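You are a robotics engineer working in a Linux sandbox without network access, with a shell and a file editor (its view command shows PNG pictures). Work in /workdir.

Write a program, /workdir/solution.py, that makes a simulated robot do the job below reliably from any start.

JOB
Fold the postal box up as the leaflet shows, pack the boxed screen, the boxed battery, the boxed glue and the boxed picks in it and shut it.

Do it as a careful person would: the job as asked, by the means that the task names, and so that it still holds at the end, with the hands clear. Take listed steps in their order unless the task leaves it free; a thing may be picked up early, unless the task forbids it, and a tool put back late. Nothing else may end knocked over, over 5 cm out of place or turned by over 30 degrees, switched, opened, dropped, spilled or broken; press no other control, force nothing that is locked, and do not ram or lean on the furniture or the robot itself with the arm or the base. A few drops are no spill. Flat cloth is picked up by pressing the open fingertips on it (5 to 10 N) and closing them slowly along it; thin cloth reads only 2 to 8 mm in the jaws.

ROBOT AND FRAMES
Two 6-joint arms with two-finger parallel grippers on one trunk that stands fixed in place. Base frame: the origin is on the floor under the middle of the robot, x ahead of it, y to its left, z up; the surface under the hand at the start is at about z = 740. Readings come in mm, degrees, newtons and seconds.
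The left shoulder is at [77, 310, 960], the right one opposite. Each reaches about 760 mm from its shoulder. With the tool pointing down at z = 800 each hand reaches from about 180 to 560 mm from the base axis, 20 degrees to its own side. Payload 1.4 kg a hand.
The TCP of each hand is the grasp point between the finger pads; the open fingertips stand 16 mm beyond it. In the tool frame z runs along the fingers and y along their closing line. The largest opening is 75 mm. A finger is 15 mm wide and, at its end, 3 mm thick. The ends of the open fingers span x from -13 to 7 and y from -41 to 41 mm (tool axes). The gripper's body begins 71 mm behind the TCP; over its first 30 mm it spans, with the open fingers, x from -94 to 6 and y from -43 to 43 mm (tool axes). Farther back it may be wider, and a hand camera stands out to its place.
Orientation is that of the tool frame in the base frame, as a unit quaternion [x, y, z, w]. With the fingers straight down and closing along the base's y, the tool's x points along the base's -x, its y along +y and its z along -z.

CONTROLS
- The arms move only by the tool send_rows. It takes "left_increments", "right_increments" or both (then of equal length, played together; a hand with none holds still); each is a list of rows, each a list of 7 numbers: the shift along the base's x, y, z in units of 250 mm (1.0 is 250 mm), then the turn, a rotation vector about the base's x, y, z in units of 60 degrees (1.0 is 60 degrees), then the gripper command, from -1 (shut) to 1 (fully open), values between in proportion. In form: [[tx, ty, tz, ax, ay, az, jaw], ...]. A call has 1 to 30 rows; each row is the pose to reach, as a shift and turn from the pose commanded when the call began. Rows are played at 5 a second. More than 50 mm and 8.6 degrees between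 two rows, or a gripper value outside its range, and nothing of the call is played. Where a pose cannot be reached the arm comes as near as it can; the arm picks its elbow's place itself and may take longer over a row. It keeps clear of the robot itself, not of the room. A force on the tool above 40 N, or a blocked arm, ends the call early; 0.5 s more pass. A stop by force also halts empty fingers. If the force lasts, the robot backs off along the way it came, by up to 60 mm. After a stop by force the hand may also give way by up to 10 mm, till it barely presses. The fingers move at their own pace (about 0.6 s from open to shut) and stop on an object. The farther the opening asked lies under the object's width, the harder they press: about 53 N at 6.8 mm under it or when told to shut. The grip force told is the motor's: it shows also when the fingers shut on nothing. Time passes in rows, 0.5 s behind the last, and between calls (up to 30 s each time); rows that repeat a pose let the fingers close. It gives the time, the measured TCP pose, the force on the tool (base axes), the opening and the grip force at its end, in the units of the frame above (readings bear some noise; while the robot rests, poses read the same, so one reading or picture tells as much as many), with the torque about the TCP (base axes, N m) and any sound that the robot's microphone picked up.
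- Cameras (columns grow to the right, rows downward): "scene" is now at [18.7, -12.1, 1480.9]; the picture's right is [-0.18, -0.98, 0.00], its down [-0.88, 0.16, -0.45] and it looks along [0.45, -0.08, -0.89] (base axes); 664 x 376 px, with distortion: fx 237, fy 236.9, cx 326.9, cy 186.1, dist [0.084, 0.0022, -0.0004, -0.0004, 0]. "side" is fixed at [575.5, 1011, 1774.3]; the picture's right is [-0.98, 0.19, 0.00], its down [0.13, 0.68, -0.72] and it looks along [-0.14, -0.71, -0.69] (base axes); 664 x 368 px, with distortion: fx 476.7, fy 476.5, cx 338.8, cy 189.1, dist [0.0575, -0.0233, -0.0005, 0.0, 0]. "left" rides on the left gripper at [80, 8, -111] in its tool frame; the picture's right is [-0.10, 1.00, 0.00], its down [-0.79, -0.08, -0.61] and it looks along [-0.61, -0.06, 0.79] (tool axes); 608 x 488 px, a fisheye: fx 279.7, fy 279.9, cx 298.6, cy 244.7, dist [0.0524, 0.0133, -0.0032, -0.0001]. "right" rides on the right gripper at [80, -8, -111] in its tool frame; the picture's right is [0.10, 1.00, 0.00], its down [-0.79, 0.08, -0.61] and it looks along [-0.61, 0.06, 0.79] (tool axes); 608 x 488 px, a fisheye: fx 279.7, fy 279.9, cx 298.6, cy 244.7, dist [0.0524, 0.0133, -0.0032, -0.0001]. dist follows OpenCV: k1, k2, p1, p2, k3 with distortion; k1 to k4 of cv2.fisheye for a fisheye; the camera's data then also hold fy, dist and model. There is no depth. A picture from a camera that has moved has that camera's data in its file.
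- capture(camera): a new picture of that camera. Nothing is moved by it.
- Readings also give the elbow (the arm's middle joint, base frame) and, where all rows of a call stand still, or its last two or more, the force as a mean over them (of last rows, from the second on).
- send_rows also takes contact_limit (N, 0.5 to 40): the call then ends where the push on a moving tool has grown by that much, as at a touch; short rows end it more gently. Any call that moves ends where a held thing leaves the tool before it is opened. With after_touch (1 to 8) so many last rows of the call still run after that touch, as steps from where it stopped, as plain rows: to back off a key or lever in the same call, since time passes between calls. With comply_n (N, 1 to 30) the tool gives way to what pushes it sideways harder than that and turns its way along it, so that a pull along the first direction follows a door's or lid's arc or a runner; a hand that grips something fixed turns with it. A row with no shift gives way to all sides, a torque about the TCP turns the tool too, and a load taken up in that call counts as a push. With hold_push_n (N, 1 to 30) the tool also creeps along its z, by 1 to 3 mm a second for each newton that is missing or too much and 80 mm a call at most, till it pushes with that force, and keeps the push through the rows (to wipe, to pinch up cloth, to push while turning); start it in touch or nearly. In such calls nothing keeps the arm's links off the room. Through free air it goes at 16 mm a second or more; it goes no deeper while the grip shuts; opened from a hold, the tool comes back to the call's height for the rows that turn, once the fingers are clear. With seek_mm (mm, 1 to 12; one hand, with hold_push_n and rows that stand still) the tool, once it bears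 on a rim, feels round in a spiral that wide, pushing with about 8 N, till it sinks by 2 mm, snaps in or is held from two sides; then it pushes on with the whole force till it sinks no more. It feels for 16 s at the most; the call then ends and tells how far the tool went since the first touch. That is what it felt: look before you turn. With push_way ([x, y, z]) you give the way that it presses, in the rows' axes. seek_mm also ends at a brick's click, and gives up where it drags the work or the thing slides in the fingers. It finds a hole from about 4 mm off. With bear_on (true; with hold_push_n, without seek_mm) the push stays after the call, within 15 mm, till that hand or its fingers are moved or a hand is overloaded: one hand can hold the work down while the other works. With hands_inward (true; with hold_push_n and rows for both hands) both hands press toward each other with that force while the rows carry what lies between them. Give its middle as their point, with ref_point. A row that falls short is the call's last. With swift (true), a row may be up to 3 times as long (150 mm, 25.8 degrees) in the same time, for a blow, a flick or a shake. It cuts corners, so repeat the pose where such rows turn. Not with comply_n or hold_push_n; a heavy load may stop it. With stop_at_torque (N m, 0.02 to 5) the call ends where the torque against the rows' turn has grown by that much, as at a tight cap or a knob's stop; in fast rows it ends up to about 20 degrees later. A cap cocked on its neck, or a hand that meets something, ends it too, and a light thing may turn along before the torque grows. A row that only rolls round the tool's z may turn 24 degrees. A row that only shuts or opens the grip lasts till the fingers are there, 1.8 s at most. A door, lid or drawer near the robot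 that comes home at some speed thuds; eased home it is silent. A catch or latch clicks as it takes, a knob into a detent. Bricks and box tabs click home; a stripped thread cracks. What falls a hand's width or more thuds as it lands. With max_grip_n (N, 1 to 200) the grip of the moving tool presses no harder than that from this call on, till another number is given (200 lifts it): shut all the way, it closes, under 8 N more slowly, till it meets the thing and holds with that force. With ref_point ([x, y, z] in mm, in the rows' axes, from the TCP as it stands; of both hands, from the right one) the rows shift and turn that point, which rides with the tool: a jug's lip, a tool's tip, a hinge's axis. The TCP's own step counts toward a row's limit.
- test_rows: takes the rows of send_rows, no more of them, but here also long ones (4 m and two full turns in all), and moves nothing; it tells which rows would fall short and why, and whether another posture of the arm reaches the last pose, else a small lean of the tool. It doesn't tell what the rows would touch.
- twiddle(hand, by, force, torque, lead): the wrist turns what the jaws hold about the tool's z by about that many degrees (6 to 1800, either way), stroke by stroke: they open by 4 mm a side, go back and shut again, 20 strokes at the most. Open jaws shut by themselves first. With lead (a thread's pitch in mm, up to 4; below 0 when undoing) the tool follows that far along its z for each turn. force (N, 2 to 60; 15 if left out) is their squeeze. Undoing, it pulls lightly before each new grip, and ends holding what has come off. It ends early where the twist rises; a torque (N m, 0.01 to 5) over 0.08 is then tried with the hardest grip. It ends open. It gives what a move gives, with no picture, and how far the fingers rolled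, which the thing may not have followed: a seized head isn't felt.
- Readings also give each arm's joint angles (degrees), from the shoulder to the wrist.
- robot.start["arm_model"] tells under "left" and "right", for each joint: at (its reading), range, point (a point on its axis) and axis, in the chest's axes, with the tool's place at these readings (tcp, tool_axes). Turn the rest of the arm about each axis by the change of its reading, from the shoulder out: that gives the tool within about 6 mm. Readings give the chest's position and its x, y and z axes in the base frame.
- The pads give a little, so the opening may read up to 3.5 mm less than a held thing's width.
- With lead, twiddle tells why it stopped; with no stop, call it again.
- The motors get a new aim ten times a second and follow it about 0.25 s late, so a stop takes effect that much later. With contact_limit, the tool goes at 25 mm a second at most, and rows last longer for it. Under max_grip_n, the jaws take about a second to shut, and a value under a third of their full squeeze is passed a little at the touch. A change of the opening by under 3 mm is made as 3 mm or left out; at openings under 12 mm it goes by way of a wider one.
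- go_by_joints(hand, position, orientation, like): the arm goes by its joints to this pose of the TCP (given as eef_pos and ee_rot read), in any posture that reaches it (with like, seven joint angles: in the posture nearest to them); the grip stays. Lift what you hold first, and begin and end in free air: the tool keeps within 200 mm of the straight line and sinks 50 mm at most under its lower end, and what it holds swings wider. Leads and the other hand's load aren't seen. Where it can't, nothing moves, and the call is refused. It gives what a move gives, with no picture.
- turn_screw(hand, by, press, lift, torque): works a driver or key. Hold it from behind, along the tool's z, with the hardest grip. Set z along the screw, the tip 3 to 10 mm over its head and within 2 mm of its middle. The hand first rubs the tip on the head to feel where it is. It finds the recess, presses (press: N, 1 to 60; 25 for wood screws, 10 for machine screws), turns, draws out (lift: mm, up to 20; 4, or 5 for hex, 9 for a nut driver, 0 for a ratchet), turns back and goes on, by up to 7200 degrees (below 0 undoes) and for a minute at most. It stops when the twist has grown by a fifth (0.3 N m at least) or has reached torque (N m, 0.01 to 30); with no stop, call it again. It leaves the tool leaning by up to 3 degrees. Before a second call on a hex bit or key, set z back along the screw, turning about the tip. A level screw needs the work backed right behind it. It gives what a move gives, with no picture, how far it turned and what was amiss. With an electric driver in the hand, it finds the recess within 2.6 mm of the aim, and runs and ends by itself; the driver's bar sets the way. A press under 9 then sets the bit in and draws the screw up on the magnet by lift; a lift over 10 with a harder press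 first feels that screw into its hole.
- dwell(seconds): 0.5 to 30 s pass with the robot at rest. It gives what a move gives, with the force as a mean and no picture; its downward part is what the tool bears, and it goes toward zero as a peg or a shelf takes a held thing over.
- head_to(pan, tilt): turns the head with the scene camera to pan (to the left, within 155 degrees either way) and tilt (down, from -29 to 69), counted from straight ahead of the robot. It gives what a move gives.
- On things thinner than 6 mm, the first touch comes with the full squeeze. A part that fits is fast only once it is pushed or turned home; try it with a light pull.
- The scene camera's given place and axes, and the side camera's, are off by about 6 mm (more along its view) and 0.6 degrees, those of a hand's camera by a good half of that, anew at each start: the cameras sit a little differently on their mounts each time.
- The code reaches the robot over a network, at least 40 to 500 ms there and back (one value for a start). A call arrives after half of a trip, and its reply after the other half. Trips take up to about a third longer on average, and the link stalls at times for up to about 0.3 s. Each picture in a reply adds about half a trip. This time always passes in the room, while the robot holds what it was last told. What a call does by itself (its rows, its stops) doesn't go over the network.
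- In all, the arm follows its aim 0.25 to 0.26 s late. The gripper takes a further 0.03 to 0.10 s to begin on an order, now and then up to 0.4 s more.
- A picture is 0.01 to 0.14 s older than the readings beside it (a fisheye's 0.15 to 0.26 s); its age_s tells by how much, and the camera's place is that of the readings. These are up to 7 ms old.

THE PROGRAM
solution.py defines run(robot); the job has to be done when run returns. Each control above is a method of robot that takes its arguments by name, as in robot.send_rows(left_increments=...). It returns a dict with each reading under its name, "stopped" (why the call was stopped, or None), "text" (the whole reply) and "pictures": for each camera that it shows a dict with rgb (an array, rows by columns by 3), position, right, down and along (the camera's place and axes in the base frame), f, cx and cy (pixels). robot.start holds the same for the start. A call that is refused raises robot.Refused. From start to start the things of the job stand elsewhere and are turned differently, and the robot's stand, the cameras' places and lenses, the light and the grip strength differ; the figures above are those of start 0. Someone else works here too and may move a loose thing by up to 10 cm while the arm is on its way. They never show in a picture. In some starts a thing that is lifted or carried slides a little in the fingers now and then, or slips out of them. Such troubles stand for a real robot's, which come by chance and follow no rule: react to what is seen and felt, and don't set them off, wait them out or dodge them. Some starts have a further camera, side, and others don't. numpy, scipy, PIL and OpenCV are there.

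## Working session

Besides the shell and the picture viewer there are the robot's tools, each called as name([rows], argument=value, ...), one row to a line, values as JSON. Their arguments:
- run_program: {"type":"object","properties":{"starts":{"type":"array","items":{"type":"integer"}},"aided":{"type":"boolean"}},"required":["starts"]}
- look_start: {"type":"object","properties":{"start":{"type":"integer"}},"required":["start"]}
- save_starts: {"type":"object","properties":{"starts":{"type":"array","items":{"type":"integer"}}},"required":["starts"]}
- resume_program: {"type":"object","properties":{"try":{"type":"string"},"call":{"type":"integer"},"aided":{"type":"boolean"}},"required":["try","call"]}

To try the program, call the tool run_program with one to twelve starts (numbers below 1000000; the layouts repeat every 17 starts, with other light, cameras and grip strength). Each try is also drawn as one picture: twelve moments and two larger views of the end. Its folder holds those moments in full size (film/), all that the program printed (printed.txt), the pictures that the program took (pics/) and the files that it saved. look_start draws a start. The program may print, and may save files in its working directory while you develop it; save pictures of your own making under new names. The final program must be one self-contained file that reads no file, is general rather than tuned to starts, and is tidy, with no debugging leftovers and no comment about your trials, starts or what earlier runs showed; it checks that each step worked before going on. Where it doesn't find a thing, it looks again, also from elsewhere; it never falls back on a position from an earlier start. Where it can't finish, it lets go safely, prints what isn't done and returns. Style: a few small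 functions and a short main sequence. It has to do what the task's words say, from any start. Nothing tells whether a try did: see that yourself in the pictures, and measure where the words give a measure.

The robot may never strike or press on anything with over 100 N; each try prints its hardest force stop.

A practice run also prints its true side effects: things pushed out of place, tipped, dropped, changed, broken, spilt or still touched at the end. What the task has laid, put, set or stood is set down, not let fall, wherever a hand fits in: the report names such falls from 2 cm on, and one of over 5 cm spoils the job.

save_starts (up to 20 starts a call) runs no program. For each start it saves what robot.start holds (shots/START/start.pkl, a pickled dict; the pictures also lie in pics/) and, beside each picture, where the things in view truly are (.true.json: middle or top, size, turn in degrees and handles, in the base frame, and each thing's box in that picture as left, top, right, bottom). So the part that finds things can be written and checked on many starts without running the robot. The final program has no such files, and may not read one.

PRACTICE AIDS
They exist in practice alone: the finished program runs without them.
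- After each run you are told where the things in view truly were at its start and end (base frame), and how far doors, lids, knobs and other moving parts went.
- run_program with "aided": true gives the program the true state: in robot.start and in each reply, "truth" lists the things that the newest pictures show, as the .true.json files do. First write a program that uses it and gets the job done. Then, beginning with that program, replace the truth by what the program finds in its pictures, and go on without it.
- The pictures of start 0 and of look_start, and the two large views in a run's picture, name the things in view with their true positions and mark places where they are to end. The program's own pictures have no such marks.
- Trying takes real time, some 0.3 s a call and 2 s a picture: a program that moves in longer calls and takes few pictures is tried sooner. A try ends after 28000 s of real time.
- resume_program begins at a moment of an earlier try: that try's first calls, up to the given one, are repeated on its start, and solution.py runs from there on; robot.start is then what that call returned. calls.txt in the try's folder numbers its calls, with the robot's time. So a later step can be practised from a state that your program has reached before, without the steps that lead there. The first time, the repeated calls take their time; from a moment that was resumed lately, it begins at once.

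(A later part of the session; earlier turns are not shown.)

```bash
cd /workdir/dev && cat p_job.py
```

```text
# ---------------------------------------------------------------- working on the box

Step = collections.namedtuple('Step', 'p R opening force at', defaults=(0.0, None, None))
SIDES = {'far ': 1, 'near ': -1}
LOCKED = dict(front=89.5, top=94, inner=85)
WALLS = {side + part: 90 for side in SIDES for part in ('side', 'front ear')} | LOCKED
# a point of the crease, the panel's length, the hand's turn, the angle to bend it to, the one it keeps, the spot to hold
Fold = collections.namedtuple('Fold', 'at length R bend rest held')
FOLDS = {'far side': Fold(vec(101.3, -40, 0), 48.7, tool(90, 28, 90), 166, 91, (-40, 68)),
         'near side': Fold(vec(-101.3, -40, 0), 48.7, tool(90, 10, 90), 165, 91, (10, 68)),
         'far wing': Fold(vec(97, 240, 0), 41, tool(-90, 20, -90), 166, 91, (-33, 144, 25)),
         'near wing': Fold(vec(-97, 240, 0), 41, tool(-90, 20, -90), 167, 91, (-33, 144, 25)),
         'flap': Fold(vec(0, 283, 0), 41, tool(0, 15, 0), 98, 50, (-33, 144, 25))}


def low_corner(R):
    """From the middle of the fingertips to their lowest corner."""
    return R[:, 0] * np.interp(R[2, 0], (-0.1, 0.1), (6, -5))


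def way_at(slope):
    """The way along a panel that has risen from the lid's flat place by an angle."""
    return vec(0, cos(slope), sin(slope))


def astride(upper, lower, on_upper=(0, 0), on_lower=(0, 0), u=-20):
    """A step with the two fingertips at given v and z, and with the forces that they press with."""
    upper, lower, on_upper, on_lower = vec(u, *upper), vec(u, *lower), vec(0, *on_upper), vec(0, *on_lower)
    span, share = upper - lower, (np.linalg.norm(on_upper) + 0.01) / (np.linalg.norm([on_upper, on_lower], axis=1).sum() + 0.02)
    R = tool(0, angle(span[2], abs(span[1])), 90 * np.sign(span[1]))
    return Step(lower + span / 2, R, np.linalg.norm(span), on_upper + on_lower, lower + share * span)


def at_rear(lean, press=0.0, push=0.0, off=0.0):
    """A step with one fingertip pressing on the lid and the other pushing on the back wall."""
    lower = vec(84 + off, 35)
    return astride(lower + 75 * vec(-cos(lean), sin(lean)), lower, (0, -press), (-push, 0))


class Job:
    """The two arms at the box: one works on the side of its front wall, the other on the side of its lid."""

    def __init__(self, rig, spot, edge):
        self.rig, self.box, self.edge = rig, Box(spot), edge
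        self.front, self.back = rig.arms[::self.box.side]
        self.front.end, self.back.end = -1, 1
        self.overbend, self.tries = dict.fromkeys(FOLDS, 0.0), 0

    def way(self, arm, steps):
        """Steps in the box's frame as poses to ask for, with the give under each step's force made up for."""
        way = []
        for s in steps:
            p, R = self.box.pose(s.p, s.R)
            if s.force is not None:
                p, R = arm.pressing(p, R, self.box.axes @ s.force, None if s.at is None else self.box.at(s.at))
            way.append((p, R, s.opening))
        return way

    def go(self, arm, *steps, **options):
        self.rig.follow({arm: self.way(arm, steps)}, **options)

    def together(self, *pairs, **options):
        """Both hands through pairs of steps, the front hand's first."""
        self.rig.follow({arm: self.way(arm, steps) for arm, steps in zip((self.front, self.back), zip(*pairs))}, **options)

    def tip(self, arm):
        return self.box.local(arm.pose[0])

    def travel(self, arm, to, height=110, **options):
        self.rig.travel(arm, self.way(arm, [to])[0], height, **options)

    @property
    def headroom(self):
        return max(110, self.box.on('flap', (0, 324, 0))[2] + 30)

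    def other(self, arm):
        return self.back if arm is self.front else self.front

    def clear(self, arm):
        """Take a hand out of the other's way."""
        height, (_, v, z) = self.headroom if arm is self.back else 110, self.tip(arm)
        if v * arm.end < 270 or z < height:
            self.travel(arm, Step(vec(0, 280 * arm.end, max(height + 8, 150)), tool(0, 10)), height, exact=False)
        self.rig.anchor(arm)

    def park(self, arm):
        self.rig.travel(arm, parked(arm), self.headroom)
        self.rig.anchor(arm)

    def back_off(self):
        """Let go of whatever the hands hold and draw them back along their fingers."""
        for arm in self.rig.arms:
            with contextlib.suppress(Halt):
                p, R = arm.pose
                self.rig.move({arm: [(p, R, min(arm.width + 15, 75))] * 4 + [(p - 45 * R[:, 2], R)]}, step=10)
        for arm in self.rig.arms:
            with contextlib.suppress(Halt):
                self.rig.anchor(arm)
                self.park(arm)

    def hold(self, arm, u, v, lean=35, force=25, z=CARD):
        """Press the box onto the table, leaning away from the other hand; return the step without the force."""
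        p, R = vec(u, v, z), tool(0, lean, -90 * arm.end)
        self.clear(self.other(arm))
        self.travel(arm, Step(p + 20 * Z, R))
        self.go(arm, Step(p, R), Step(p, R, 0, force * (0.2 * Y * (z > CARD) - Z)), step=8, rest=1)
        return Step(p, R)

    @contextlib.contextmanager
    def holding(self, arm, *where, **how):
        held = self.hold(arm, *where, **how)
        yield
        self.clear(self.other(arm))
        self.go(arm, held, held._replace(p=held.p + 20 * Z), step=8)

    def adopt(self, box):
        self.box = self.box.changed((box.origin - self.box.origin) * [1, 1, 0], Z * (box.turn - self.box.turn), box.angles)

    def see(self, arm, *choices, least=0.55):
        """Take the box's place and shape from a hand's picture; return whether the box was made out."""
        view = self.rig.look(arm)
        box, share = perceive(view, self.box, choices)
        report(self, view, box, share, choices)
        if share > least:
            self.adopt(box)
        return share > least

    def find(self):
        """Look for the box with the head."""
        for arm in self.rig.arms:
            self.park(arm)
        view = self.rig.look()
        sprung = shapes({'back': [42], 'lid': (5, 25, 50)}) if self.box.angles['back'] > 20 else []
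        found = [search(view, self.box.changed(angles=angles), range(-40, 41, 4)) for angles in [{}, *sprung]]
        box, share = register(view, max(found, key=lambda f: f[0])[1], (), (5, 3, 2))
        report(self, view, box, share, ())
        if share > 0.4:
            self.adopt(box)

    def hover(self, arm, v, across=False):
        self.clear(self.other(arm))
        where = Step(vec(0, v - 20 * arm.end, 175), tool(-90 * arm.end)) if across else Step(vec(-15, v, 175), tool(0))
        self.travel(arm, where, exact=False, rest=2)

    def look(self, arm, v, *choices, across=False):
        """Look at the box from above v, and for it elsewhere if it is not there; return its creases' angles."""
        for shift in (0, 0, 25):
            self.hover(arm, v + shift * arm.end, across)
            if self.see(arm, *choices):
                return self.box.angles
            self.find()
        raise Halt('the postal box cannot be made out')

    def pinch_up(self, arm, pivot, out, reach, R, rolls=(19, 33)):
        """Raise a flat panel: one finger stands at pivot, the other grips the panel's edge, and the hand rolls."""
        def step(roll, span, opening, force=None):
            T = rot(np.cross(out, Z) * roll)
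            return Step(pivot + T @ (out * span / 2 - low_corner(R)), T @ R, opening, force, pivot + out * span * 0.35 * (roll < 0))

        span, flat = reach + 5, -3
        landed = step(flat, span, span)
        self.travel(arm, landed._replace(p=landed.p + 35 * Z))
        for roll in rolls:
            self.go(arm, landed, step(flat, span, span, -22 * Z), step=8)
            note(self, arm, f'landed')
            self.go(arm, step(flat, span, 0, -22 * Z), rest=5, max_grip_n=13)
            note(self, arm, f'closed')
            width = arm.width
            pivot = pivot + out * ((self.tip(arm) - step(flat, width, 0).p) @ out)
            self.go(arm, *[step(a, width, width - 8, -24 * Z - 5.5 * out) for a in (0, roll / 2, roll)], step=8)
            note(self, arm, f'roll {roll} w {width:.1f}')
            span, flat = width + 6, -1
            self.go(arm, *[step(a, span, span, -12 * Z) for a in (roll, roll, roll / 2, 0)], step=8)
            landed = step(flat, span, span)
        self.go(arm, landed, landed._replace(p=landed.p + 35 * Z), step=8)

    def push_over(self, arm, name, at, length, R, last):
        """Fold a panel past upright with the inner face of one open finger; at is a point of its crease."""
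        out = PANELS[name][1]
        R = rot(np.cross(out, Z) * -8) @ R

        def step(a, pushing=True, off=0):
            along, up = out * cos(a) + Z * sin(a), Z * cos(a) - out * sin(a)
            p = at + (Z - up) * CARD / 2 + out * off + (along * (length - 11) if a > 90 else along * length - Z * 11)
            p[2] = max(p[2], 1.5)
            force = up * np.interp(a, (60, 100), (4.2, 5.3)) - along * np.interp(a, (45, 70), (5, 0))
            force *= (a - first) / (last - first) if first > 60 else 1
            firm = np.interp(a, (135, 144, 160) if 'side' in name else (165, 172, 185), (0, 8, 18))
            force = force - firm * (Z + out * np.interp(a, (144, 172), (0.75, 0.3)))
            middle = p - low_corner(R) - R[:, 1] * np.sign(R[:, 1] @ out) * 37.5
            return Step(middle, R, 75, force if pushing else None, p)

        first = self.box.angles[name]
        self.travel(arm, step(first, False, 8), 70)
        self.go(arm, step(first, False), *map(step, np.r_[np.arange(first, last, 4), last]), step=8, rest=7 if 'side' in name else 2)
        note(self, arm, 'pushed')
        back = [step(a, False) for a in np.linspace(last, last / 2 - 10, 6)]
        self.go(arm, *back, back[-1]._replace(p=back[-1].p + 50 * Z), step=12)

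    def is_folded(self, name):
        """Whether a side wall, a wing or the flap has been folded far enough."""
        fold, choices = FOLDS[name], shapes({name: range(0, 101, 2)})
        if 'side' in name:
            ears = tuple(ear for ear in PANELS if PANELS[ear][0] == name)
            choices = shapes({name: range(0, 41, 2), ears: [0]}) + shapes({name: range(60, 101, 2), ears: range(-48, 1, 8)})
        arm, v = (self.front, -60) if 'side' in name else (self.back, 240)
        return self.look(arm, v, choices, across=name != 'flap')[name] > fold.rest - 4.5 - self.tries

    def fold(self, name):
        """Lift a panel's edge off the table and bend it over so far that it springs back to its place."""
        fold, out = FOLDS[name], PANELS[name][1]
        arm = self.front if 'side' in name else self.back
        if self.box.angles[name] < 35:
            self.pinch_up(arm, fold.at - 12.5 * out + CARD * Z, out, fold.length + 12.5, fold.R)
            self.box.angles[name] = 14
            self.is_folded(name)
        else:
            self.overbend[name] += min(fold.rest - self.box.angles[name], 8)
        with self.holding(self.other(arm), *fold.held):
            self.push_over(arm, name, fold.at, fold.length, fold.R, min(fold.bend + self.overbend[name], 172))
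        self.box.angles.update({ear: -40 for ear in PANELS if PANELS[ear][0] == name}, **{name: fold.rest})

    def turn_ear(self, arm, side, ear):
        """Take an ear by its faces from above and turn it inward, well past its place; return whether it was in the jaws."""
        name, wall, s = side + ear, side + 'side', SIDES[side]

        def step(a, opening, turned=None, upright=89):
            p = self.box.changed(angles={name: a, wall: upright}).on(name, (s * 131, arm.end * (PANELS[name][2] + 46), 1.5))
            return Step(p, tool(arm.end * s * ((a if turned is None else turned) - 90)), opening)

        def around(turned):
            outer = step(first - 12 - (turned - first) / 3, 60, turned, self.box.angles[wall])
            return outer._replace(p=outer.p - 30 * vec(s * cos(turned), arm.end * sin(turned), 0))

        first = max(self.box.angles[name], -42)
        reached = lambda to: arm.margin(*self.box.pose(to.p, to.R)) > 2
        turned = next((a for a in np.arange(max(first, -15), 90) if reached(around(a))), 0)
        start = next((a for a in np.arange(turned, 90) if reached(step(a - 5, 0, a))), 0)
        self.travel(arm, around(turned), 80)
        self.go(arm, step(start - 5, 14, start), step=6)
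        self.go(arm, step(start - 5, 0, start), rest=2, max_grip_n=15)
        note(self, arm, 'gripped')
        held = arm.width > 0.8
        for part in ((start, 90), (90, 163)):
            self.go(arm, *[step(a, 0) for a in np.linspace(*part, 8)], step=10, rest=2)
            note(self, arm, f'turned {part[1]}')
        back = step(88, 24)
        self.go(arm, *[step(a, 0) for a in np.linspace(163, 95, 6)], back, back, back._replace(p=back.p + 50 * Z))
        return held

    def ears_are_in(self, ear):
        arm = self.front if 'front' in ear else self.back
        self.look(arm, 60 * arm.end, *(shapes({side + ear: range(-60, 111 if self.tries else 45, 2)}) for side in SIDES), across=True)
        return not self.ears_out(ear)

    def ears_out(self, ear):
        least = (82 if 'front' in ear else 85) - 2.5 * self.tries
        return [side for side in SIDES if self.box.angles[side + ear] < least]

    def turn_ears(self, ear):
        arm = self.front if 'front' in ear else self.back
        with self.holding(self.other(arm), -15, -70 * arm.end):
            for side in self.ears_out(ear):
                self.box.angles[side + ear] = 85 if self.turn_ear(arm, side, ear) else -40

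    def roll_front(self, u=-15):
        """Raise the front wall and fold its top and the inner wall over with one finger while the other backs it."""
        arm = self.front

        def step(front, over, under, force, squeeze=0):
            top = np.interp(over, (15, 60, 100, 130), (5, 35, 68, 84))
            reach = np.interp(over, (130, 150), (15, 24))
            p = self.box.changed(angles=dict(front=front, top=top, inner=over - top)).on('inner', (u, -136 - reach, -under))
            lean = np.interp(over, (100, 130, 165), (45, 30, 0))
            R, opening = tool(0, lean, 90), 45 if over < 70 else (p[1] + 82.8) / cos(lean) + np.interp(over, (70, 130, 150), (14, 3, 0))
            return Step(p - R[:, 1] * opening / 2, R, opening - squeeze, force)

        angles = self.box.angles
        first = min(angles['front'] + (angles['top'] + angles['inner']) / 2 - 6, 50)
        start = step(first, 5, 14, None)
        self.travel(arm, start._replace(p=start.p - 40 * Y), 70)
        raising = [step(a, 16, np.interp(a, (45, 70), (6, 2)), 4 * vec(0, sin(a + 16), cos(a + 16))) for a in np.linspace(first, 90, 8)]
        self.go(arm, start, *raising, step=10, rest=2)
        note(self, arm, 'raised')
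        for total in ((25, 35, 45, 55, 60, 70, 80), (90, 100, 110, 120), (125, 130, 135, 140, 150)):
            down = [step(90, a, np.interp(a, (40, 90), (2, 0)),
                         vec(0, np.interp(a, (25, 50, 80, 130, 150), (7, 5, 1, 2, 3)), -np.interp(a, (25, 60, 100, 130, 150), (5, 10, 14, 12, 5)))) for a in total]
            self.go(arm, *down, step=6, rest=2, max_grip_n=20)
            note(self, arm, f'down {total[-1]}')
            if total[0] > 80 and self.tip(arm)[2] > 38:
                raise Halt('the inner wall does not go down')
        self.go(arm, Step(vec(u, -68.5, 10), tool(0), 29, vec(0, 3, -4)), step=4)
        clicks = self.rig.clicks
        for grip, push in ((30, 14), (42, 20), (50, 26)):
            self.go(arm, Step(vec(u, -76, 12), tool(0), 0, vec(0, 3, 3)), step=3, rest=6, max_grip_n=grip)
            note(self, arm, f'squeezed {grip}')
            self.go(arm, *[Step(vec(u, -77, 10), tool(0), 0, vec(0, pull, -push)) for pull in (3, -6, 10, 0)], step=4, max_grip_n=push)
            note(self, arm, 'pushed')
            if self.rig.clicks >= clicks + 2:
                break
        free = Step(vec(u, -77, 12), tool(0), 30)
        self.go(arm, free._replace(opening=0), free, free, free._replace(p=vec(u, -77, 70)), step=10)
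        note(self, arm, 'opened')
        ridge = Step(vec(u, -75.5, 51), tool(0))
        self.go(arm, ridge._replace(p=ridge.p + 15 * Z), rest=4, max_grip_n=40)
        self.go(arm, ridge, ridge._replace(force=-25 * Z), step=5, rest=2)
        note(self, arm, 'ridge')
        self.go(arm, ridge, ridge._replace(p=ridge.p + 15 * Z), step=5)
        note(self, arm, 'off')

    def scoop(self, arm, panel, edge, crease, bends, last, u=-20):
        """Slide one open finger under a raised edge and lift it until the wall at the floor stands at an angle."""
        inward, (opening, run_up) = -arm.end * Y, (75, 48) if panel == 'lid' else (60, 26)

        def step(a, gap=0.0, bends=bends):
            bent = self.box.changed(angles={crease: a, **bends})
            slope = a + sum(bends.values())
            p = bent.on(panel, (u, edge - 12 * arm.end, -np.interp(slope, (10, 40), (6, 0)) - gap))
            arc = unit(p - vec(u, 81.3 * arm.end, 0))
            force = np.cross(arc, X) * arm.end * -0.27 / np.linalg.norm(p[1:] - [81.3 * arm.end, 0]) * 1000
            force = force - arc * np.interp(slope, (30, 60), (1.5, 0))
            R = tool(0, np.interp(a, (8, 25), (60, 50)), -90 * arm.end)
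            middle = vec(p[0], p[1], max(p[2], 2)) + R[:, 1] * np.sign(R[2, 1]) * opening / 2
            return Step(middle, R, opening, None if gap else force)

        first = self.box.angles[crease]
        under = step(first, 14, {name: self.box.angles[name] for name in bends})
        start = under._replace(p=under.p - run_up * inward)
        self.travel(arm, start._replace(p=start.p + 15 * Z), 130)
        self.go(arm, start, under._replace(force=1.5 * inward - Z), step=5, rest=1)
        note(self, arm, 'under')
        for part in ((first - 5, 25), (25, 50), (50, last)):
            self.go(arm, *map(step, np.linspace(*part, 8)), step=10, rest=2)
            note(self, arm, f'lifted {part[1]}')
        back = [step(a, 3) for a in np.linspace(last, 35, 6)]
        self.go(arm, *back, back[-1]._replace(p=back[-1].p - 50 * inward), step=15)

    def front_is_up(self):
        bends = ('top', 'inner')
        choices = shapes({'front': [0, *range(30, 71, 2)], bends: range(0, 17, 4)})
        return self.look(self.front, -60, choices)['front'] > 29

    def raise_front(self):
        self.pinch_up(self.front, vec(0, -121, CARD), -Y, 61.5, tool(0, 20, 0), (30, 36))
        self.box.angles.update(top=4, inner=6)
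        self.look(self.front, -60, shapes({('top', 'inner'): range(0, 17)}))
        with self.holding(self.back, -25, 28):
            self.scoop(self.front, 'inner', -182.5, 'front', dict(top=14, inner=6), 88)
        self.box.angles.update(front=49, top=6, inner=6)

    def front_is_locked(self):
        choices = shapes({'front': range(27, 91, 3), ('top', 'inner'): range(0, 71, 7)}) + [LOCKED]
        angles = self.look(self.front, -60, choices)
        if angles['front'] > 82 and angles['top'] + angles['inner'] > 165:
            self.box.locked = WALLS
            angles.update(WALLS)
        return bool(self.box.locked)

    def lock_front(self):
        with self.holding(self.back, -25, 28):
            self.roll_front()
        self.box.angles.update(WALLS)

    def lid_slope(self):
        angles = self.look(self.front, 0, shapes({'back': range(0, 57, 4), 'lid': range(0, 61, 5)}))
        return angles['back'] + angles['lid']

    def back_is_up(self):
        return self.lid_slope() > 30 and self.box.angles['back'] > 24

    def push_back_wall(self):
        """Slide the shut fingers in under the raised lid, which rides up on them, and stand the back wall up."""
        R = tool(0, 50, -90)
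        arc = [Step(vec(-20, 81.3, 1.5) + 40 * way_at(a) - 3 * way_at(a + 90), R, 0, 5 * way_at(a + 90)) for a in range(20, 91, 10)]
        way = [Step(vec(-20, 290, 30), R), Step(vec(-20, 135, 12), R, 0, 2 * way_at(130)), *arc]
        self.travel(self.back, way[0], self.headroom + 10)
        self.go(self.back, *way, step=12, rest=2)
        note(self, self.back, 'wall up')
        return way

    def raise_back(self):
        """Raise the back wall by the lid; by the wall itself where the lid's own crease has given way instead."""
        arm, raised = self.back, self.box.angles['back'] + self.box.angles['lid'] > 30
        if not raised and self.look(arm, 240, shapes({'flap': range(0, 61, 2)}))['flap'] < 15:
            self.pinch_up(arm, vec(0, 274, CARD), Y, 50, tool(0, 20, 0))
            self.box.angles['flap'] = 16
            self.look(arm, 240, shapes({'flap': range(0, 41, 2)}))
        with self.holding(self.front, -25, 10, 30, 20):
            flap = self.box.angles['flap']
            if raised:
                self.go(arm, *[step._replace(force=None) for step in self.push_back_wall()[::-1]], step=15)
            elif flap < 35:
                self.scoop(arm, 'flap', 324, 'back', dict(lid=14, flap=max(flap, 10)), 91)
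            else:
                self.scoop(arm, 'lid', 283, 'back', dict(lid=17), 91)
            self.box.angles.update(back=38, lid=max(self.box.angles['lid'], 5), flap=max(flap, 20))

    def lay_back(self):
        """Press the raised lid back onto the table, where its wings and flap can be folded."""
        def step(share, gap=0.0, force=0.0):
            bent = self.box.changed(angles={name: share * self.box.angles[name] for name in ('back', 'lid')})
            return Step(bent.on('lid', (-20, 180, CARD + gap)), tool(0, 10), 0, -force * bent.folding('lid')[0][:, 2])

        with self.holding(self.front, -25, 10, 30, 15):
            self.travel(self.back, step(1, 25), 210)
            self.go(self.back, *[step(share, 0, 2.5) for share in np.linspace(1, 0, 8)], step(0, 0, 12), step=10, rest=3)
            self.go(self.back, step(0), step(0.25), step(0.5, 20), step=10)
            self.box.angles.update(back=4, lid=2)

    def lower_lid(self):
        """Push the lid over till it is a third open, and stay on it with the other finger behind the back wall."""
        held, away = self.hold(self.front, -15, -66, 50, 22, 48), vec(-20, -135, 80)
        self.push_back_wall()
        over = [astride((v, z), (v + span, z - span), push) for v, z, span, push in
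                ((104, 70, 2, (-2, 0)), (110, 160, 2, (-1.5, 0)), (76, 160, 18, (-2.5, -1)), (50, 145, 42, (-2.5, -2)),
                 (39, 122, 53, (-3, -2.5)), (41, 97, 53, (-3, -3)))]
        if self.box.angles['lid'] > 30:
            over = [at_rear(45, 1, 3, off) for off in (65, 15, 0)]
        self.go(self.back, *over, at_rear(45, 4.5, 2), at_rear(45, 4.5), step=8, rest=2)
        note(self, self.back, 'lid over')
        self.go(self.front, held, held._replace(p=held.p + vec(0, -15, 12)), held._replace(p=away), Step(away + 70 * Z, held.R, 50), step=12, rest=2)
        box = ajar(self.rig.look(self.front), self.box)
        if not box:
            raise Halt('the lid has not come over')
        self.box = box
        log(f'[{self.rig.robot.n}] ajar', self.box.origin, self.box.angles['lid'], self.box.angles['flap'], true_box(self.rig.robot.truth), {k: v for k, v in true_angles(self.box, self.rig.robot.truth).items() if k in ('lid', 'flap') or 'wing' in k})
        if box.angles['lid'] < 46:
            raise Halt('the lid does not come down')

    def tuck_flap(self):
        """One finger bends the flap in and draws it down behind the inner wall; the other keeps it at its distance."""
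        v, z = self.box.on('flap', (0, 311, 0))[1:]
        self.go(self.front, *[astride((v + dv, z + dz), (v + dv - 22, z + dz - 60)) for dv, dz in ((-45, 25), (0, 15), (0, 0))], step=10, rest=2)
        self.together((astride((-72, 108), (-92, 50), (1.5, -1.5)), at_rear(44, 1.5, 1.5)),
                      (astride((-66, 97), (-88, 40), (2.5, -1)), at_rear(42, 1.5, 2.5)),
                      (astride((-59.5, 92), (-82.8, 36), (3.5, -1), (3, 0)), at_rear(38, 1.5, 6)),
                      (astride((-60.5, 81), (-82.8, 33), (3.5, -1), (3, -1)), at_rear(33, 1.5, 6)),
                      (astride((-62.5, 68), (-82.8, 30), (3.5, -1), (3, -1)), at_rear(28, 2, 6)),
                      (astride((-65.5, 54), (-82.8, 28), (3.5, -2), (3, -1)), at_rear(22, 3, 6)), step=7, rest=2)
        note(self, self.front, 'tucked')
        if self.tip(self.front)[2] > 44:
            raise Halt('the flap has missed its way in')
        free = astride((-85, 58), (-100, 32))
        self.together((free, at_rear(16, 6)), step=4, rest=2)
        top = at_rear(12, off=5)
        self.go(self.back, at_rear(10, 12, off=5), step=4, rest=4)
        self.together((free._replace(p=free.p - 20 * Y), top), (free._replace(p=free.p + vec(0, -50, 70)), top._replace(p=top.p + 70 * Z)), step=10)

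    def press_lid(self):
        above = Step(vec(-15, -40, 95), tool(0))
        self.travel(self.front, above)
        self.rig.move({self.front: self.way(self.front, [above._replace(p=above.p - 55 * Z)])}, step=6, contact_limit=14)
        self.go(self.front, above)
        self.rig.anchor(self.front)

    def shut(self):
        if self.box.angles['back'] + self.box.angles['lid'] > 160:
            self.press_lid()
        else:
            self.lower_lid()
            self.tuck_flap()
        self.box.angles.update(back=88, lid=94, flap=85)
```

```bash
cd /workdir/dev && cat p_item.py p_pack.py p_main.py
```

```text
# ---------------------------------------------------------------- seeing the four small boxes

# length, width and height; colour against the card's; place in the postal box as u, v and turn
Item = collections.namedtuple('Item', 'name hand size tint place')
ITEMS = (Item('screen', 'left', (132, 59, 18), (0.5, -0.38), (18, 38, 0)),
         Item('battery', 'left', (82, 52, 18), (-0.17, -0.04), (46, -27, 0)),
         Item('glue', 'right', (100, 24, 20), (0.17, -1.0), (-68, -3, 90)),
         Item('picks', 'right', (62, 45, 17), (-0.33, 0.4), (-25.5, -30, 90)))
OTHER_TINTS = ((0, 0.03), (0.11, -0.22), (0.2, -0.42))


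def radius(item):
    return np.hypot(*item.size[:2]) / 2


def corners(item, spot):
    """An item's corners when it lies at spot, which holds its foot's x, y and z and its turn."""
    signs = np.array([(a, b, c) for c in (0, 1) for a in (-0.5, 0.5) for b in (-0.5, 0.5)])
    return signs * item.size @ rot(Z * spot[3]).T + spot[:3]


def tints(view):
    logs = np.log(cv2.GaussianBlur(view.rgb.astype(np.float32), (0, 0), 1.0) + 1)
    return logs[..., ::2] - logs[..., 1:2]


def card_tint(views, spot):
    """The colour in which one camera shows the flat blank."""
    grid = placed(np.stack(np.broadcast_arrays(np.arange(-80, 80, 8.)[:, None], np.arange(-60, 260, 8.), CARD), -1), spot)
    seen = [v.sample(tints(v), grid)[(v.sample(v.blue, grid) > 60) & (v.sample(v.rgb, grid).max(2) < 245)] for v in views]
    return np.median(np.concatenate(seen), 0)


def item_mask(view, item):
    tint = tints(view) - view.arm.white
    known = np.array([item.tint, *OTHER_TINTS, *(other.tint for other in ITEMS if other is not item)], np.float32)
    mask = np.linalg.norm(tint[:, :, None] - known, axis=3).argmin(2) == 0
    green = view.rgb[..., 1]
    mask &= (green > 12) & (green < np.percentile(green, 85) * (0.55 if item.name == 'battery' else 9))
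    mask = cv2.morphologyEx(mask.astype(np.float32), cv2.MORPH_OPEN, np.ones((2, 2)))
    return cv2.morphologyEx(mask, cv2.MORPH_CLOSE, np.ones((5, 5)))


def find_item(view, item, near, half=130, res=0.7):
    """The best match for an item that rests at near's height: how many mm its outline is off, and its spot."""
    x, y = (c + np.arange(-half, half, res) for c in near[:2])
    top, eye = near[2] + item.size[2], view.place
    mask = view.sample(item_mask(view, item), np.stack(np.broadcast_arrays(x[:, None], y, top), -1)) > 0.5
    ways = np.stack([cos(np.arange(0, 360, 10)), sin(np.arange(0, 360, 10))])
    best = (np.inf, None)
    for contour in cv2.findContours(mask.astype(np.uint8), cv2.RETR_EXTERNAL, cv2.CHAIN_APPROX_SIMPLE)[0]:
        hull = (cv2.convexHull(contour)[:, 0, ::-1] * res + [x[0], y[0]]).astype(np.float32)
        if not 0.5 < cv2.contourArea(hull) / item.size[0] / item.size[1] < 2.5:
            continue

        def misses(s):
            c = corners(item, vec(s[0], s[1], near[2], s[2])) - eye
            c[:4, 2] += s[4]
            outline = (eye + c * (top - eye[2]) / c[:, 2:])[:, :2]
            return np.r_[(outline @ ways).max(0) + s[3] - (hull @ ways).max(0), s[3], s[4] / 15]

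        middle, sides, turn = cv2.minAreaRect(hull)
        first = [*middle, turn + 90 * (sides[0] < sides[1]), 0, 5]
        fit = least_squares(misses, first, loss='soft_l1', bounds=([-np.inf] * 4 + [0], [np.inf] * 4 + [item.size[2]]))
        miss = np.sqrt(np.mean(fit.fun ** 2))
        if miss < best[0]:
            best = miss, vec(*fit.x[:2], near[2], fit.x[2])
    return best


# ---------------------------------------------------------------- moving things

HOME = 393


def slide(rig, paths, press, friction=0.55):
    """Draw something flat over the table under the shut fingertips; paths holds each arm's points and its turn."""
    poses = {arm: [(p - low_corner(Q), Q) for p in points for Q in [arm.eased(p, R)]] for arm, (points, R) in paths.items()}
    ways = {arm: points[-1] - points[0] for arm, (points, _) in paths.items()}
    longest = np.linalg.norm(list(ways.values()), axis=1).max()
    press = {arm: max(press * np.linalg.norm(way) / longest, 2.5) for arm, way in ways.items()}
    pull = {arm: friction * press[arm] * way / max(np.linalg.norm(way), 5) for arm, way in ways.items()}
    for arm, ((p, R), *_) in poses.items():
        rig.travel(arm, (p + 15 * Z, R, 0), 80, max_grip_n=40, rest=2)
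    rig.follow({arm: [way[0], arm.pressing(*way[0], -press[arm] * Z)] for arm, way in poses.items()}, step=8)
    for first in (1, -1, -1):
        rig.follow({arm: [arm.pressing(*pose, pull[arm] - press[arm] * Z) for pose in way[first:]] for arm, way in poses.items()}, step=12)
        lag = {arm: (way[-1][0] - arm.pose[0]) * [1, 1, 0] for arm, way in poses.items()}
        log(f'[{rig.robot.n}] slide', *[f'{arm.hand} way {(way[-1][0] - way[0][0])[:2]} lag {way[-1][0] - arm.pose[0]} F {arm.force}' for arm, way in poses.items()])
        if np.abs(list(lag.values())).max() < 3:
            break
        pull = {arm: pull[arm] + 0.2 * lag[arm].clip(-10, 10) for arm in poses}
    ends = {arm: (way[-1][0] - lag[arm], way[-1][1]) for arm, way in poses.items()}
    rig.follow({arm: [arm.pressing(p, R, -press[arm] * Z), (p, R), (p + 20 * Z, R)] for arm, (p, R) in ends.items()}, step=8)


def patch(item, spot, room=True):
    """The rectangle that an item takes up, with or without room for the fingers."""
    return tuple(spot[:2]), (item.size[0] + 12 * room, item.size[1] + 28 * room), spot[3]


def swept(blanks):
    """The rectangles that the blank passes over on its way through spots, and that the hands need at the last."""
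    sizes = [(305, 515)] * (len(blanks) - 2) + [(350, 550), (150, 710)]
    return [(tuple(placed(70 * Y, b)[:2]), size, b[2]) for b, size in zip([*blanks[1:], blanks[-1]], sizes)]


def overlaps(rectangle, others):
    return any(cv2.rotatedRectangleIntersection(rectangle, other)[0] for other in others)


def peer(rig, arm, p, distance, height):
    """Bring a hand's camera to look at a point."""
    heading = arm.bearing(p)
    poses = [(p - R @ vec(30, 0, distance), R) for R in (tool(heading, lean, heading) for lean in range(0, 61, 4))]
    rig.travel(arm, (*max(poses, key=lambda pose: min(arm.margin(*pose), 12)), 75), height, rest=3)


def grips(arm, item, spots):
    """Hand poses that hold an item the same way at each of its spots, or None."""
    for lean in (0, 6, 12, 18, 24, -6, -12, -18):
        poses = []
        for s in spots:
            turns = [tool(h, lean, h) for h in (s[3], s[3] + 180)]
            options = [(s[:3] + (item.size[2] - 11) * Z - low_corner(R) * Z, R) for R in turns]
            poses.append(max(options, key=lambda o: min(arm.margin(*o), arm.margin(o[0] + 55 * Z, o[1]))))
        if all(arm.margin(p + z * Z, R) > 6 for p, R in poses for z in (0, 55)):
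            return poses


class Packer:
    """Finds the items, keeps them out of the way and puts them into the box."""

    def __init__(self, job):
        self.job, self.rig, self.spots = job, job.rig, {}

    def arm_for(self, item):
        return self.rig.left if self.spots[item][1] > 0 else self.rig.right

    def others(self, item):
        return [patch(other, spot) for other, spot in self.spots.items() if other is not item]

    def scan(self, wanted):
        """Look over the table from above till the wanted items are found."""
        wanted = list(wanted)
        for arm in self.rig.arms:
            for x, y in ((380, 380), (620, 380), (260, 300), (450, 560), (300, 500), (560, 220), (340, 150), (420, 0)):
                if not any(item.hand == arm.hand for item in wanted):
                    break
                near = vec(x, y * arm.side, TABLE)
                peer(self.rig, arm, near, 250, self.job.headroom)
                view = self.rig.look(arm)
                for item in list(wanted):
                    miss, spot = find_item(view, item, near, 300, 1.5)
                    report_item(self, 'scan', item, miss, spot)
                    if miss < 3:
                        self.spots[item] = spot
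                        wanted.remove(item)
        if wanted:
            raise Halt(f'the boxed {wanted[0].name} is not to be found')

    def sight(self, arm, item):
        """Look for an item from where the hand is, else from farther off; return how far it is from where it was."""
        near = self.spots[item]
        miss, spot = find_item(self.rig.look(arm), item, near, 190)
        report_item(self, 'close', item, miss, spot)
        if miss < 2.5:
            self.spots[item] = spot
            return np.linalg.norm((spot - near)[:2]) + abs(wrap(2 * (spot[3] - near[3]))) / 2
        self.scan([item])
        return np.inf

    def draw_near(self, arm, item):
        """Slide an item that lies too far off toward the arm, past the others."""
        peer(self.rig, arm, self.spots[item][:3], 130, 70)
        if self.sight(arm, item) > 40:
            return
        spot, base = self.spots[item], arm.chain.points[0] * [1, 1, 0] + TABLE * Z
        taken = self.others(item) + [(tuple(self.job.box.at(70 * Y)[:2]), (260, 540), self.job.box.turn)]

        def cost(goal):
            path = np.linspace(spot, np.r_[goal, spot[3]], 12)
            return np.linalg.norm(goal - spot[:3]) + 100 * sum(overlaps(patch(item, s), taken) for s in path)

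        goal = min((base + r * vec(cos(a), arm.side * sin(a), 0) for a in range(-6, 36, 3) for r in (450, 470, 490)), key=cost)
        on_top = item.size[2] * Z - 4 * unit(goal - spot[:3])
        slide(self.rig, {arm: (np.linspace(spot[:3], goal, 6) + on_top, tool(arm.bearing(goal) + 80 * arm.side))}, 7)
        self.spots[item] = np.r_[goal, spot[3]]

    def pick(self, arm, item, goal):
        """Grip an item so that it can be set down at goal; return the hand's poses here and there."""
        opening = min(item.size[1] + (11 if np.linalg.norm((self.spots[item] - goal)[:2]) < 25 else 24), 75)
        for _ in range(8):
            poses = grips(arm, item, [self.spots[item], goal])
            if not poses:
                self.draw_near(arm, item)
                continue
            self.rig.travel(arm, (poses[0][0] + 45 * Z, poses[0][1], opening), 60, rest=2)
            poses = self.sight(arm, item) < 25 and grips(arm, item, [self.spots[item], goal])
            if not poses:
                continue
            p, R = poses[0]
            self.rig.travel(arm, (p + 22 * Z, R), 0)
            self.rig.follow({arm: [(p, R)]}, step=8, rest=1)
            self.rig.follow({arm: [(p, R, 0)]}, rest=6, max_grip_n=14)
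            log(f'[{self.rig.robot.n}] grip {item.name} w {arm.width} err', arm.pose[0] - p, 'lean', angle(np.hypot(*R[:2, 2]), -R[2, 2]).round())
            if -7 < arm.width - item.size[1] < 2.5:
                return poses
            self.let_go(arm, opening)
        raise Halt(f'the boxed {item.name} cannot be gripped')

    def let_go(self, arm, opening):
        p, R = arm.pose
        self.rig.follow({arm: [(p, R, opening)] * 4 + [(p + 25 * Z, R), (p + 55 * Z, R)]}, step=10)

    def put(self, arm, item, p, R):
        self.rig.follow({arm: [(p + 25 * Z, R)]}, step=15, carrying=True)
        self.rig.follow({arm: [(p, R), arm.pressing(p, R, -2 * Z)]}, step=6, rest=1, carrying=True)
        log(f'[{self.rig.robot.n}] put {item.name} w {arm.width} err', arm.pose[0] - p, arm.force)
        self.let_go(arm, item.size[1] + 5)

    def free_spot(self, arm, item, taken):
        """A place out of the way, and as near the robot as may be, so that it leaves room for the next item."""
        for turn, x, y in itertools.product((0, 90), np.arange(max(300, self.job.edge + 15), 600, 15), range(300, 525, 15)):
            spot = vec(x + item.size[turn // 90] / 2, y * arm.side, TABLE, turn)
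            if not overlaps(patch(item, spot), taken + self.others(item)) and grips(arm, item, [spot]):
                return spot
        raise Halt(f'there is no room for the boxed {item.name}')

    @contextlib.contextmanager
    def carrying(self, arm, item, goal):
        """Pick an item up for the way to goal and look for it afterward; put it back if the way is barred."""
        (p, R), there = self.pick(arm, item, goal)
        try:
            yield there
        except Slipped as trouble:
            log('slipped', trouble)
            self.spots[item] = np.r_[arm.pose[0][:2], TABLE, 0]
            self.let_go(arm, 75)
        except Halt:
            self.rig.travel(arm, (p + 28 * Z, R), self.job.headroom, carrying=True)
            self.put(arm, item, p, R)
            raise
        self.sight(arm, item)

    def make_room(self, taken):
        """Set aside the items that lie within the rectangles taken; return whether there were any."""
        self.scan([item for item in ITEMS if item not in self.spots])
        for moves in range(12):
            in_way = [item for item, spot in self.spots.items() if overlaps(patch(item, spot, False), taken)]
            if not in_way:
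                return moves > 0
            item = min(in_way, key=lambda item: self.spots[item][0])
            arm = self.arm_for(item)
            goal = self.free_spot(arm, item, taken)
            self.job.clear(self.job.other(arm))
            with self.carrying(arm, item, goal) as (p, R):
                self.rig.travel(arm, (p + 28 * Z, R), 38, carrying=True)
                self.put(arm, item, p, R)
                self.spots[item] = goal
        raise Halt('there is no room to fold the postal box')

    def centre(self, inset=0):
        """Slide the box to where the hands reach all of it, at least inset from the table's edge; return whether anything was moved."""
        job, moved, slack, before = self.job, False, 5, 0
        home = vec(max(HOME, job.edge + inset), 28 * job.box.side, 90 * (1 + job.box.side))
        for k in range(9):
            spot, ends = job.box.spot, {job.front: -45, job.back: 265}
            off = vec(*(home - spot)[:2], wrap(home[2] - spot[2]))
            moved |= self.make_room(swept(np.linspace(spot, spot + off, 5)))
            shifts = np.array([placed(v * Y, home) - placed(v * Y, spot) for v in ends.values()])
            if (np.abs(shifts[:, :2]) - k // 2 <= ((10 if job.box.locked else 7, 15), (15, 15))).all():
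                return moved
            slack, before = max(slack + 2 * np.sign((shifts * before).sum()), 0), shifts
            gain, paths, moved = 1.05 + slack / np.linalg.norm(shifts, axis=1).max(), {}, True
            for arm, v in ends.items():
                u = np.clip(345 - job.box.at(v * Y)[0], -55, 55)
                points = [placed(vec(-u * job.box.side, v, CARD), s) for s in np.linspace(spot, spot + gain * off, 5)]
                paths[arm] = np.array(points), tool(0, 22, -90 * arm.side)
                job.clear(arm)
            log('centre from', spot, 'off', off, 'shifts', shifts[:, :2].ravel())
            slide(self.rig, paths, 12, 0.35 if job.box.locked else 0.55)
            job.box = job.box.changed(off * [1, 1, 0], Z * off[2])
            job.look(job.front, -60)
        raise Halt('the postal box cannot be slid within reach')

    def place_for(self, item):
        u, v, turn = item.place
        return np.r_[self.job.box.at((u, v, CARD)), self.job.box.turn + turn]

    def is_packed(self, item):
        """Whether an item lies at its place, clear of where the lid's wings and flap come down."""
        u, v, _ = self.job.box.local(corners(item, self.spots[item])).T
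        return np.linalg.norm((self.spots[item] - self.place_for(item))[:2]) < 12 and np.abs(u).max() < 95 and v.min() > -68

    def pack(self, item):
        job, arm = self.job, self.arm_for(item)
        job.clear(job.other(arm))
        if arm is job.back:
            job.park(arm)
        with self.carrying(arm, item, self.place_for(item)) as (p, R):
            self.rig.travel(arm, (p + 75 * Z, arm.eased(p + 75 * Z, R)), job.headroom if arm is job.back else 75, rest=2, carrying=True)
            planned = self.place_for(item)
            if not job.see(arm):
                raise Halt('the postal box is not where it was')
            report_item(self, f'held at {arm.pose[0]}', item, 0, planned)
            goal = self.place_for(item)
            p, R = p + (goal - planned)[:3], rot(Z * wrap(goal[3] - planned[3])) @ R
            self.rig.follow({arm: [(p + 60 * Z, R)]}, step=15, carrying=True)
            self.put(arm, item, p, R)
            self.spots[item] = goal

    def is_shut(self):
        """Whether the lid hides all items and lies level."""
        job = self.job
        job.hover(job.front, -90)
        view = self.rig.look(job.front)
        log('hidden?', [round(find_item(view, item, self.spots[item])[0], 1) for item in ITEMS])
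        if any(find_item(view, item, self.spots[item])[0] < 3 for item in ITEMS):
            job.box.angles['flap'] = min(job.box.angles['flap'], 55)
            job.lid_slope()
            return False
        job.look(job.front, -90, shapes({'back': [88], 'lid': range(50, 99, 2), 'flap': [85]}))
        return job.see(job.front, least=0.74) and job.box.angles['back'] + job.box.angles['lid'] > 176


# ---------------------------------------------------------------- the job

def plan(job, packer):
    """The steps in their order: what each is, how to tell that it is done, how to try it, and what to do before."""
    given, centre, nothing = functools.partial, packer.centre, lambda: False
    fold = lambda name: (f'fold the {name}', given(job.is_folded, name), given(job.fold, name), given(centre, 120 * ('near' in name)))
    turn = lambda ear: (f'turn the {ear}s in', given(job.ears_are_in, ear), given(job.turn_ears, ear), centre)
    pack = lambda item: (f'pack the boxed {item.name}', given(packer.is_packed, item), given(packer.pack, item), nothing)
    return [('slide the box within reach', lambda: not centre(), nothing, nothing),
            fold('far side'), fold('near side'), turn('front ear'), turn('back ear'),
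            ('raise the front wall', job.front_is_up, job.raise_front, centre),
            ('lock the front wall', job.front_is_locked, job.lock_front, centre),
            ('raise the back wall', job.back_is_up, job.raise_back, centre),
            ('lay the lid back', lambda: job.lid_slope() < 18, job.lay_back, nothing),
            fold('far wing'), fold('near wing'), fold('flap'),
            ('lift the lid', job.back_is_up, job.raise_back, centre),
            *map(pack, ITEMS), ('shut the lid', packer.is_shut, job.shut, nothing)]


def perform(job, done, attempt, prepare, tries=5):
    """Try a step until it is seen to be done."""
    trouble = 'it does not come out right'
    for job.tries in range(tries + 1):
        try:
            if done() or prepare() and done():
                return
            if job.tries < tries:
                attempt()
        except Halt as halt:
            trouble = halt
            log('HALT', halt, [f'{f.name}:{f.lineno}' for f in traceback.extract_tb(halt.__traceback__)[1:5]])
            job.back_off()
            job.find()
    raise Halt(trouble)


def run(robot):
    rig = Rig(robot)
    try:
        job = Job(rig, *find_blank(rig))
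    except Halt as trouble:
        print(f'Nothing is done: {trouble}.')
        return
    steps = plan(job, Packer(job))
    try:
        while steps:
            perform(job, *steps[0][1:])
            del steps[0]
    except Exception as trouble:
        print(f'Stopped: {trouble}. Not done:', '; '.join(name for name, *_ in steps))
    job.back_off()
```

```bash
cd /workdir/dev && cat d_dev.py
```

```text
# ================================================================ development harness
import sys, pickle, base64, traceback, time
np.set_printoptions(precision=1, suppress=True, linewidth=220)
SHORT = {'back wall': 'B', 'lid': 'L', 'right lid wing': 'Wr', 'left lid wing': 'Wl', 'right back ear': 'EBr', 'left back ear': 'EBl', 'lid flap': 'FL',
         'right side': 'Sr', 'left side': 'Sl', 'front wall': 'F', 'right front ear': 'EFr', 'left front ear': 'EFl', 'wall top': 'T', 'inner wall': 'I'}

class Tap:
    """Counts and logs the calls."""
    def __init__(self, robot, n=0):
        self.r, self.n, self.start, self.Refused = robot, n, robot.start, robot.Refused
        self.views = []; self.truth = None; self.last = robot.start
    def __getattr__(self, name):
        def call(**kw):
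            rep = getattr(self.r, name)(**kw); self.n += 1
            if name == 'capture': self.truth = rep.get('truth')
            elif name != 'test_rows':
                self.last = rep
                if rep.get('stopped'): print(f'   [{self.n}] stopped:', rep['stopped'][:40] if 'as was asked' in rep['stopped'] else rep['stopped'][:250])
                for k in rep:
                    if k not in self.start and not k.startswith('stop') and k not in ('truth', 'taken') and 'joints allow' not in k and 'mean force' not in k: print(f'   [{self.n}]', k, str(rep[k])[:250])
            return rep
        return call

def truth_line(truth):
    if not truth: return ''
    a = {SHORT[t['name'][11:]]: t['now'] for t in truth if 'now' in t}
    b = [f"box {t['centre']} {t['yaw']:.0f} t{t['tilt']:.0f}" for t in truth if t['name'] == 'postal box']
    return ' '.join(b) + ' ' + ' '.join(f'{k}={a[k]:.0f}' for k in sorted(a) if abs(a[k]) > 0.6)

_look = Rig.look
def look(self, arm=None):
    v = _look(self, arm)
    if isinstance(self.robot, Tap):
        ok, buf = cv2.imencode('.png', v.rgb)
        self.robot.views.append(dict(n=self.robot.n, hand=arm.hand if arm else None, png=buf.tobytes(), data={k: x for k, x in v.data.items() if k != 'rgb'},
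                                 place=v.place, axes=v.axes, truth=self.robot.truth, read=self.robot.last and {k: x for k, x in self.robot.last.items() if k not in ('pictures', 'truth', 'text')},
                                 errors=[a.errors for a in self.arms] + [self.scene_errors]))
    return v
Rig.look = look

def snap(rig, tag, *arms, side=False):
    """Pictures for the log, with the truth."""
    seen = {}
    if side:
        try: rig.robot.capture(camera='side'); seen.update({t['name']: t for t in rig.robot.truth or []})
        except rig.robot.Refused: pass
    for a in arms or [None]:
        rig.look(a); seen.update({t['name']: t for t in rig.robot.truth or []})
    print(f'[{rig.robot.n}] {tag}:', truth_line(list(seen.values())))
    return seen

def mark(rig, name, state, text=''):
    robot = rig.robot; rig.robot = None
    open(f'ck_{name}.pkl', 'wb').write(pickle.dumps((robot.n, freeze(state))))
    rig.robot = robot
    print(f'[{robot.n}] == {name} {text}', flush=True)

def freeze(o, memo=None):
    memo = {} if memo is None else memo
    if id(o) in memo: return memo[id(o)]
    if type(o).__name__ in ('Rig', 'Arm', 'Chain', 'Job', 'Box', 'Packer'):
        d = memo[id(o)] = {'__cls__': type(o).__name__}
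        d.update({k: freeze(v, memo) for k, v in o.__dict__.items()}); return d
    if type(o).__name__ == 'View': return None
    if type(o).__name__ == 'Step': return {'__step__': tuple(o)}
    if type(o).__name__ == 'Item': return '@' + o.name
    if isinstance(o, (list, tuple)): return type(o)(freeze(v, memo) for v in o)
    if isinstance(o, dict): return {freeze(k): freeze(v, memo) for k, v in o.items()}
    return o

def thaw(o, memo=None):
    memo = {} if memo is None else memo
    if id(o) in memo: return memo[id(o)]
    if isinstance(o, dict) and '__step__' in o: return Step(*o['__step__'])
    if isinstance(o, dict) and '__cls__' in o:
        x = memo[id(o)] = object.__new__(globals()[o['__cls__']])
        x.__dict__.update({k: thaw(v, memo) for k, v in o.items() if k != '__cls__'}); return x
    if isinstance(o, str) and o[:1] == '@': return next(i for i in ITEMS if i.name == o[1:])
    if isinstance(o, (list, tuple)): return type(o)(thaw(v, memo) for v in o)
    if isinstance(o, dict): return {thaw(k): thaw(v, memo) for k, v in o.items()}
    return o

def run(robot):
    old = sys.stdout; sys.stdout = open('log.txt', 'w')
    n, state = (0, None) if not CHECKPOINT else pickle.loads(base64.b64decode(CHECKPOINT))
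    tap = Tap(robot, n)
    try:
        main(tap, thaw(state))
    except Exception:
        traceback.print_exc(file=sys.stdout)
    finally:
        sys.stdout.close(); sys.stdout = old
        pickle.dump(tap.views, open('views.pkl', 'wb'))

def _box(lo, hi, n=(5, 5, 3)):
    return np.stack(np.meshgrid(*[np.linspace(a, b, k) for a, b, k in zip(lo, hi, n)]), -1).reshape(-1, 3)
def hand_cloud(opening):
    f = [(x, s * (opening / 2 + t), -d) for d, t, x0 in ((0, 1.5, -5), (20, 6, -22), (40, 16, -39), (62, 28, -57)) for x in (x0, (x0 + 6) / 2, 6) for s in (-1, 1)]
    f = np.array(f, float); f[:, 1] = f[:, 1].clip(-55, 55)
    return np.vstack([f, _box((-94, -50, -117), (6, 50, -87), (7, 7, 3)), _box((-79, -35, -215), (-9, 35, -117), (4, 4, 6)), _box((68, -22, -148), (105, 22, -112), (3, 3, 3)), _box((6, -8, -130), (70, 8, -115), (4, 2, 2))])
def arm_cloud(arm, p, R, opening):
    """p, R: motor TCP pose."""
    q = arm.chain.inverse(p, R)
    if q is None: return p[None], -99
    pts = arm.chain.forward(q)[2]
    fore = pts[2] + np.linspace(0.3, 1, 6)[:, None] * (pts[3] - pts[2])
    fore = (fore[:, None] + 35 * np.vstack([np.eye(3), -np.eye(3)])).reshape(-1, 3)
    return np.vstack([hand_cloud(opening) @ R.T + p + R @ TIP, fore]), np.minimum(q - arm.chain.limits[:, 0], arm.chain.limits[:, 1] - q).min()
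_play = Rig.play
def play(self, tracks, options):
    from scipy.spatial import cKDTree
    worst = [999, 999, 999]
    n = len(next(iter(tracks.values())))
    for k in sorted({*range(0, n, 2), n - 1}):
        cl = []
        for a in self.arms:
            c, m = arm_cloud(a, *(a.motor_pose(*tracks[a][k][:2]) if a in tracks else a.aim), a.opening); cl.append(c)
            if a in tracks:
                d = np.maximum(c - [150, 999, 855], [0, -999, 770] - c).clip(0)
                worst[1], worst[2] = min(worst[1], np.linalg.norm(d, axis=1).min()), min(worst[2], m)
        worst[0] = min(worst[0], cKDTree(cl[0]).query(cl[1])[0].min())
    if worst[0] < 35 or worst[1] < 20 or worst[2] < 2.5: print(f'   [{self.robot.n + 1}] TIGHT hands {worst[0]:.0f} platform {worst[1]:.0f} joints {worst[2]:.0f}')
    return _play(self, tracks, options)
Rig.play = play


def local_names(box):
    n, f = ('r', 'l') if box.side > 0 else ('l', 'r')
    d = {'B': 'back', 'L': 'lid', 'FL': 'flap', 'F': 'front', 'T': 'top', 'I': 'inner'}
    for k, name in (('S', 'side'), ('EF', 'front ear'), ('EB', 'back ear'), ('W', 'wing')):
        d[k + n], d[k + f] = 'near ' + name, 'far ' + name
    return d
def true_angles(box, truth):
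    names = local_names(box)
    return {names[SHORT[t['name'][11:]]]: t['now'] for t in truth or [] if 'now' in t}
def abbr(n): return ''.join(w[0] for w in n.split()).upper() if ' ' in n else n
def true_box(truth):
    return ' '.join(f"{t['centre'][0]:.0f},{t['centre'][1]:.0f},{t['centre'][2]:.0f} {t['yaw']:.0f} t{t['tilt']:.0f}" for t in truth or [] if t['name'] == 'postal box')
def report(job, view, box, share, choices=()):
    t = true_angles(box, job.rig.robot.truth)
    job.rig.robot.views[-1].update(prior=freeze(job.box), choices=choices, white=getattr(view.arm, 'white', None))
    asked = {n for c in choices for n in c[0]}
    print(f'[{job.rig.robot.n}] look {view.arm.hand[0] if view.arm else 'S'} {box.origin[:2]} {box.turn:.1f} q{share:.2f} | {true_box(job.rig.robot.truth)} |',
          ' '.join(f"{abbr(n)} {a:.0f}/{t[n]:.0f}" if n in t else f'{abbr(n)} {a:.0f}' for n, a in box.angles.items() if n in asked or abs(a - t.get(n, a)) > 7))
NOTES = True
def note(job, arm, text, cams=None):
    t = {}; last = job.rig.robot.last
    if not NOTES: return log(f'  . [{job.rig.robot.n}] {text}: tip {job.tip(arm)} F {job.box.axes.T @ arm.force} w {arm.width:.1f}')
    for a in cams or [arm]:
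        job.rig.look(a); t.update(true_angles(job.box, job.rig.robot.truth))
    print(f'[{job.rig.robot.n}] {text}: tip {job.tip(arm)} F {job.box.axes.T @ arm.force} w {arm.width:.1f} g {last[arm.hand + "_finger_force"]:.0f} | {true_box(job.rig.robot.truth)} |',
          ' '.join(f'{abbr(n)} {a:.0f}' for n, a in t.items() if abs(a) > 0.6))

def log(*a): print(*a, flush=True)
def report_item(packer, tag, item, miss, spot):
    t = [t for t in packer.rig.robot.truth or [] if t['name'] == 'boxed ' + item.name]
    if spot is None and tag == 'scan': return
    print(f'[{packer.rig.robot.n}] {tag} {item.name} miss {miss:.1f} {spot} |', t and f"{t[0]['centre']} {wrap(2 * (t[0]['yaw'] + 90)) / 2} t{t[0]['tilt']}")
```

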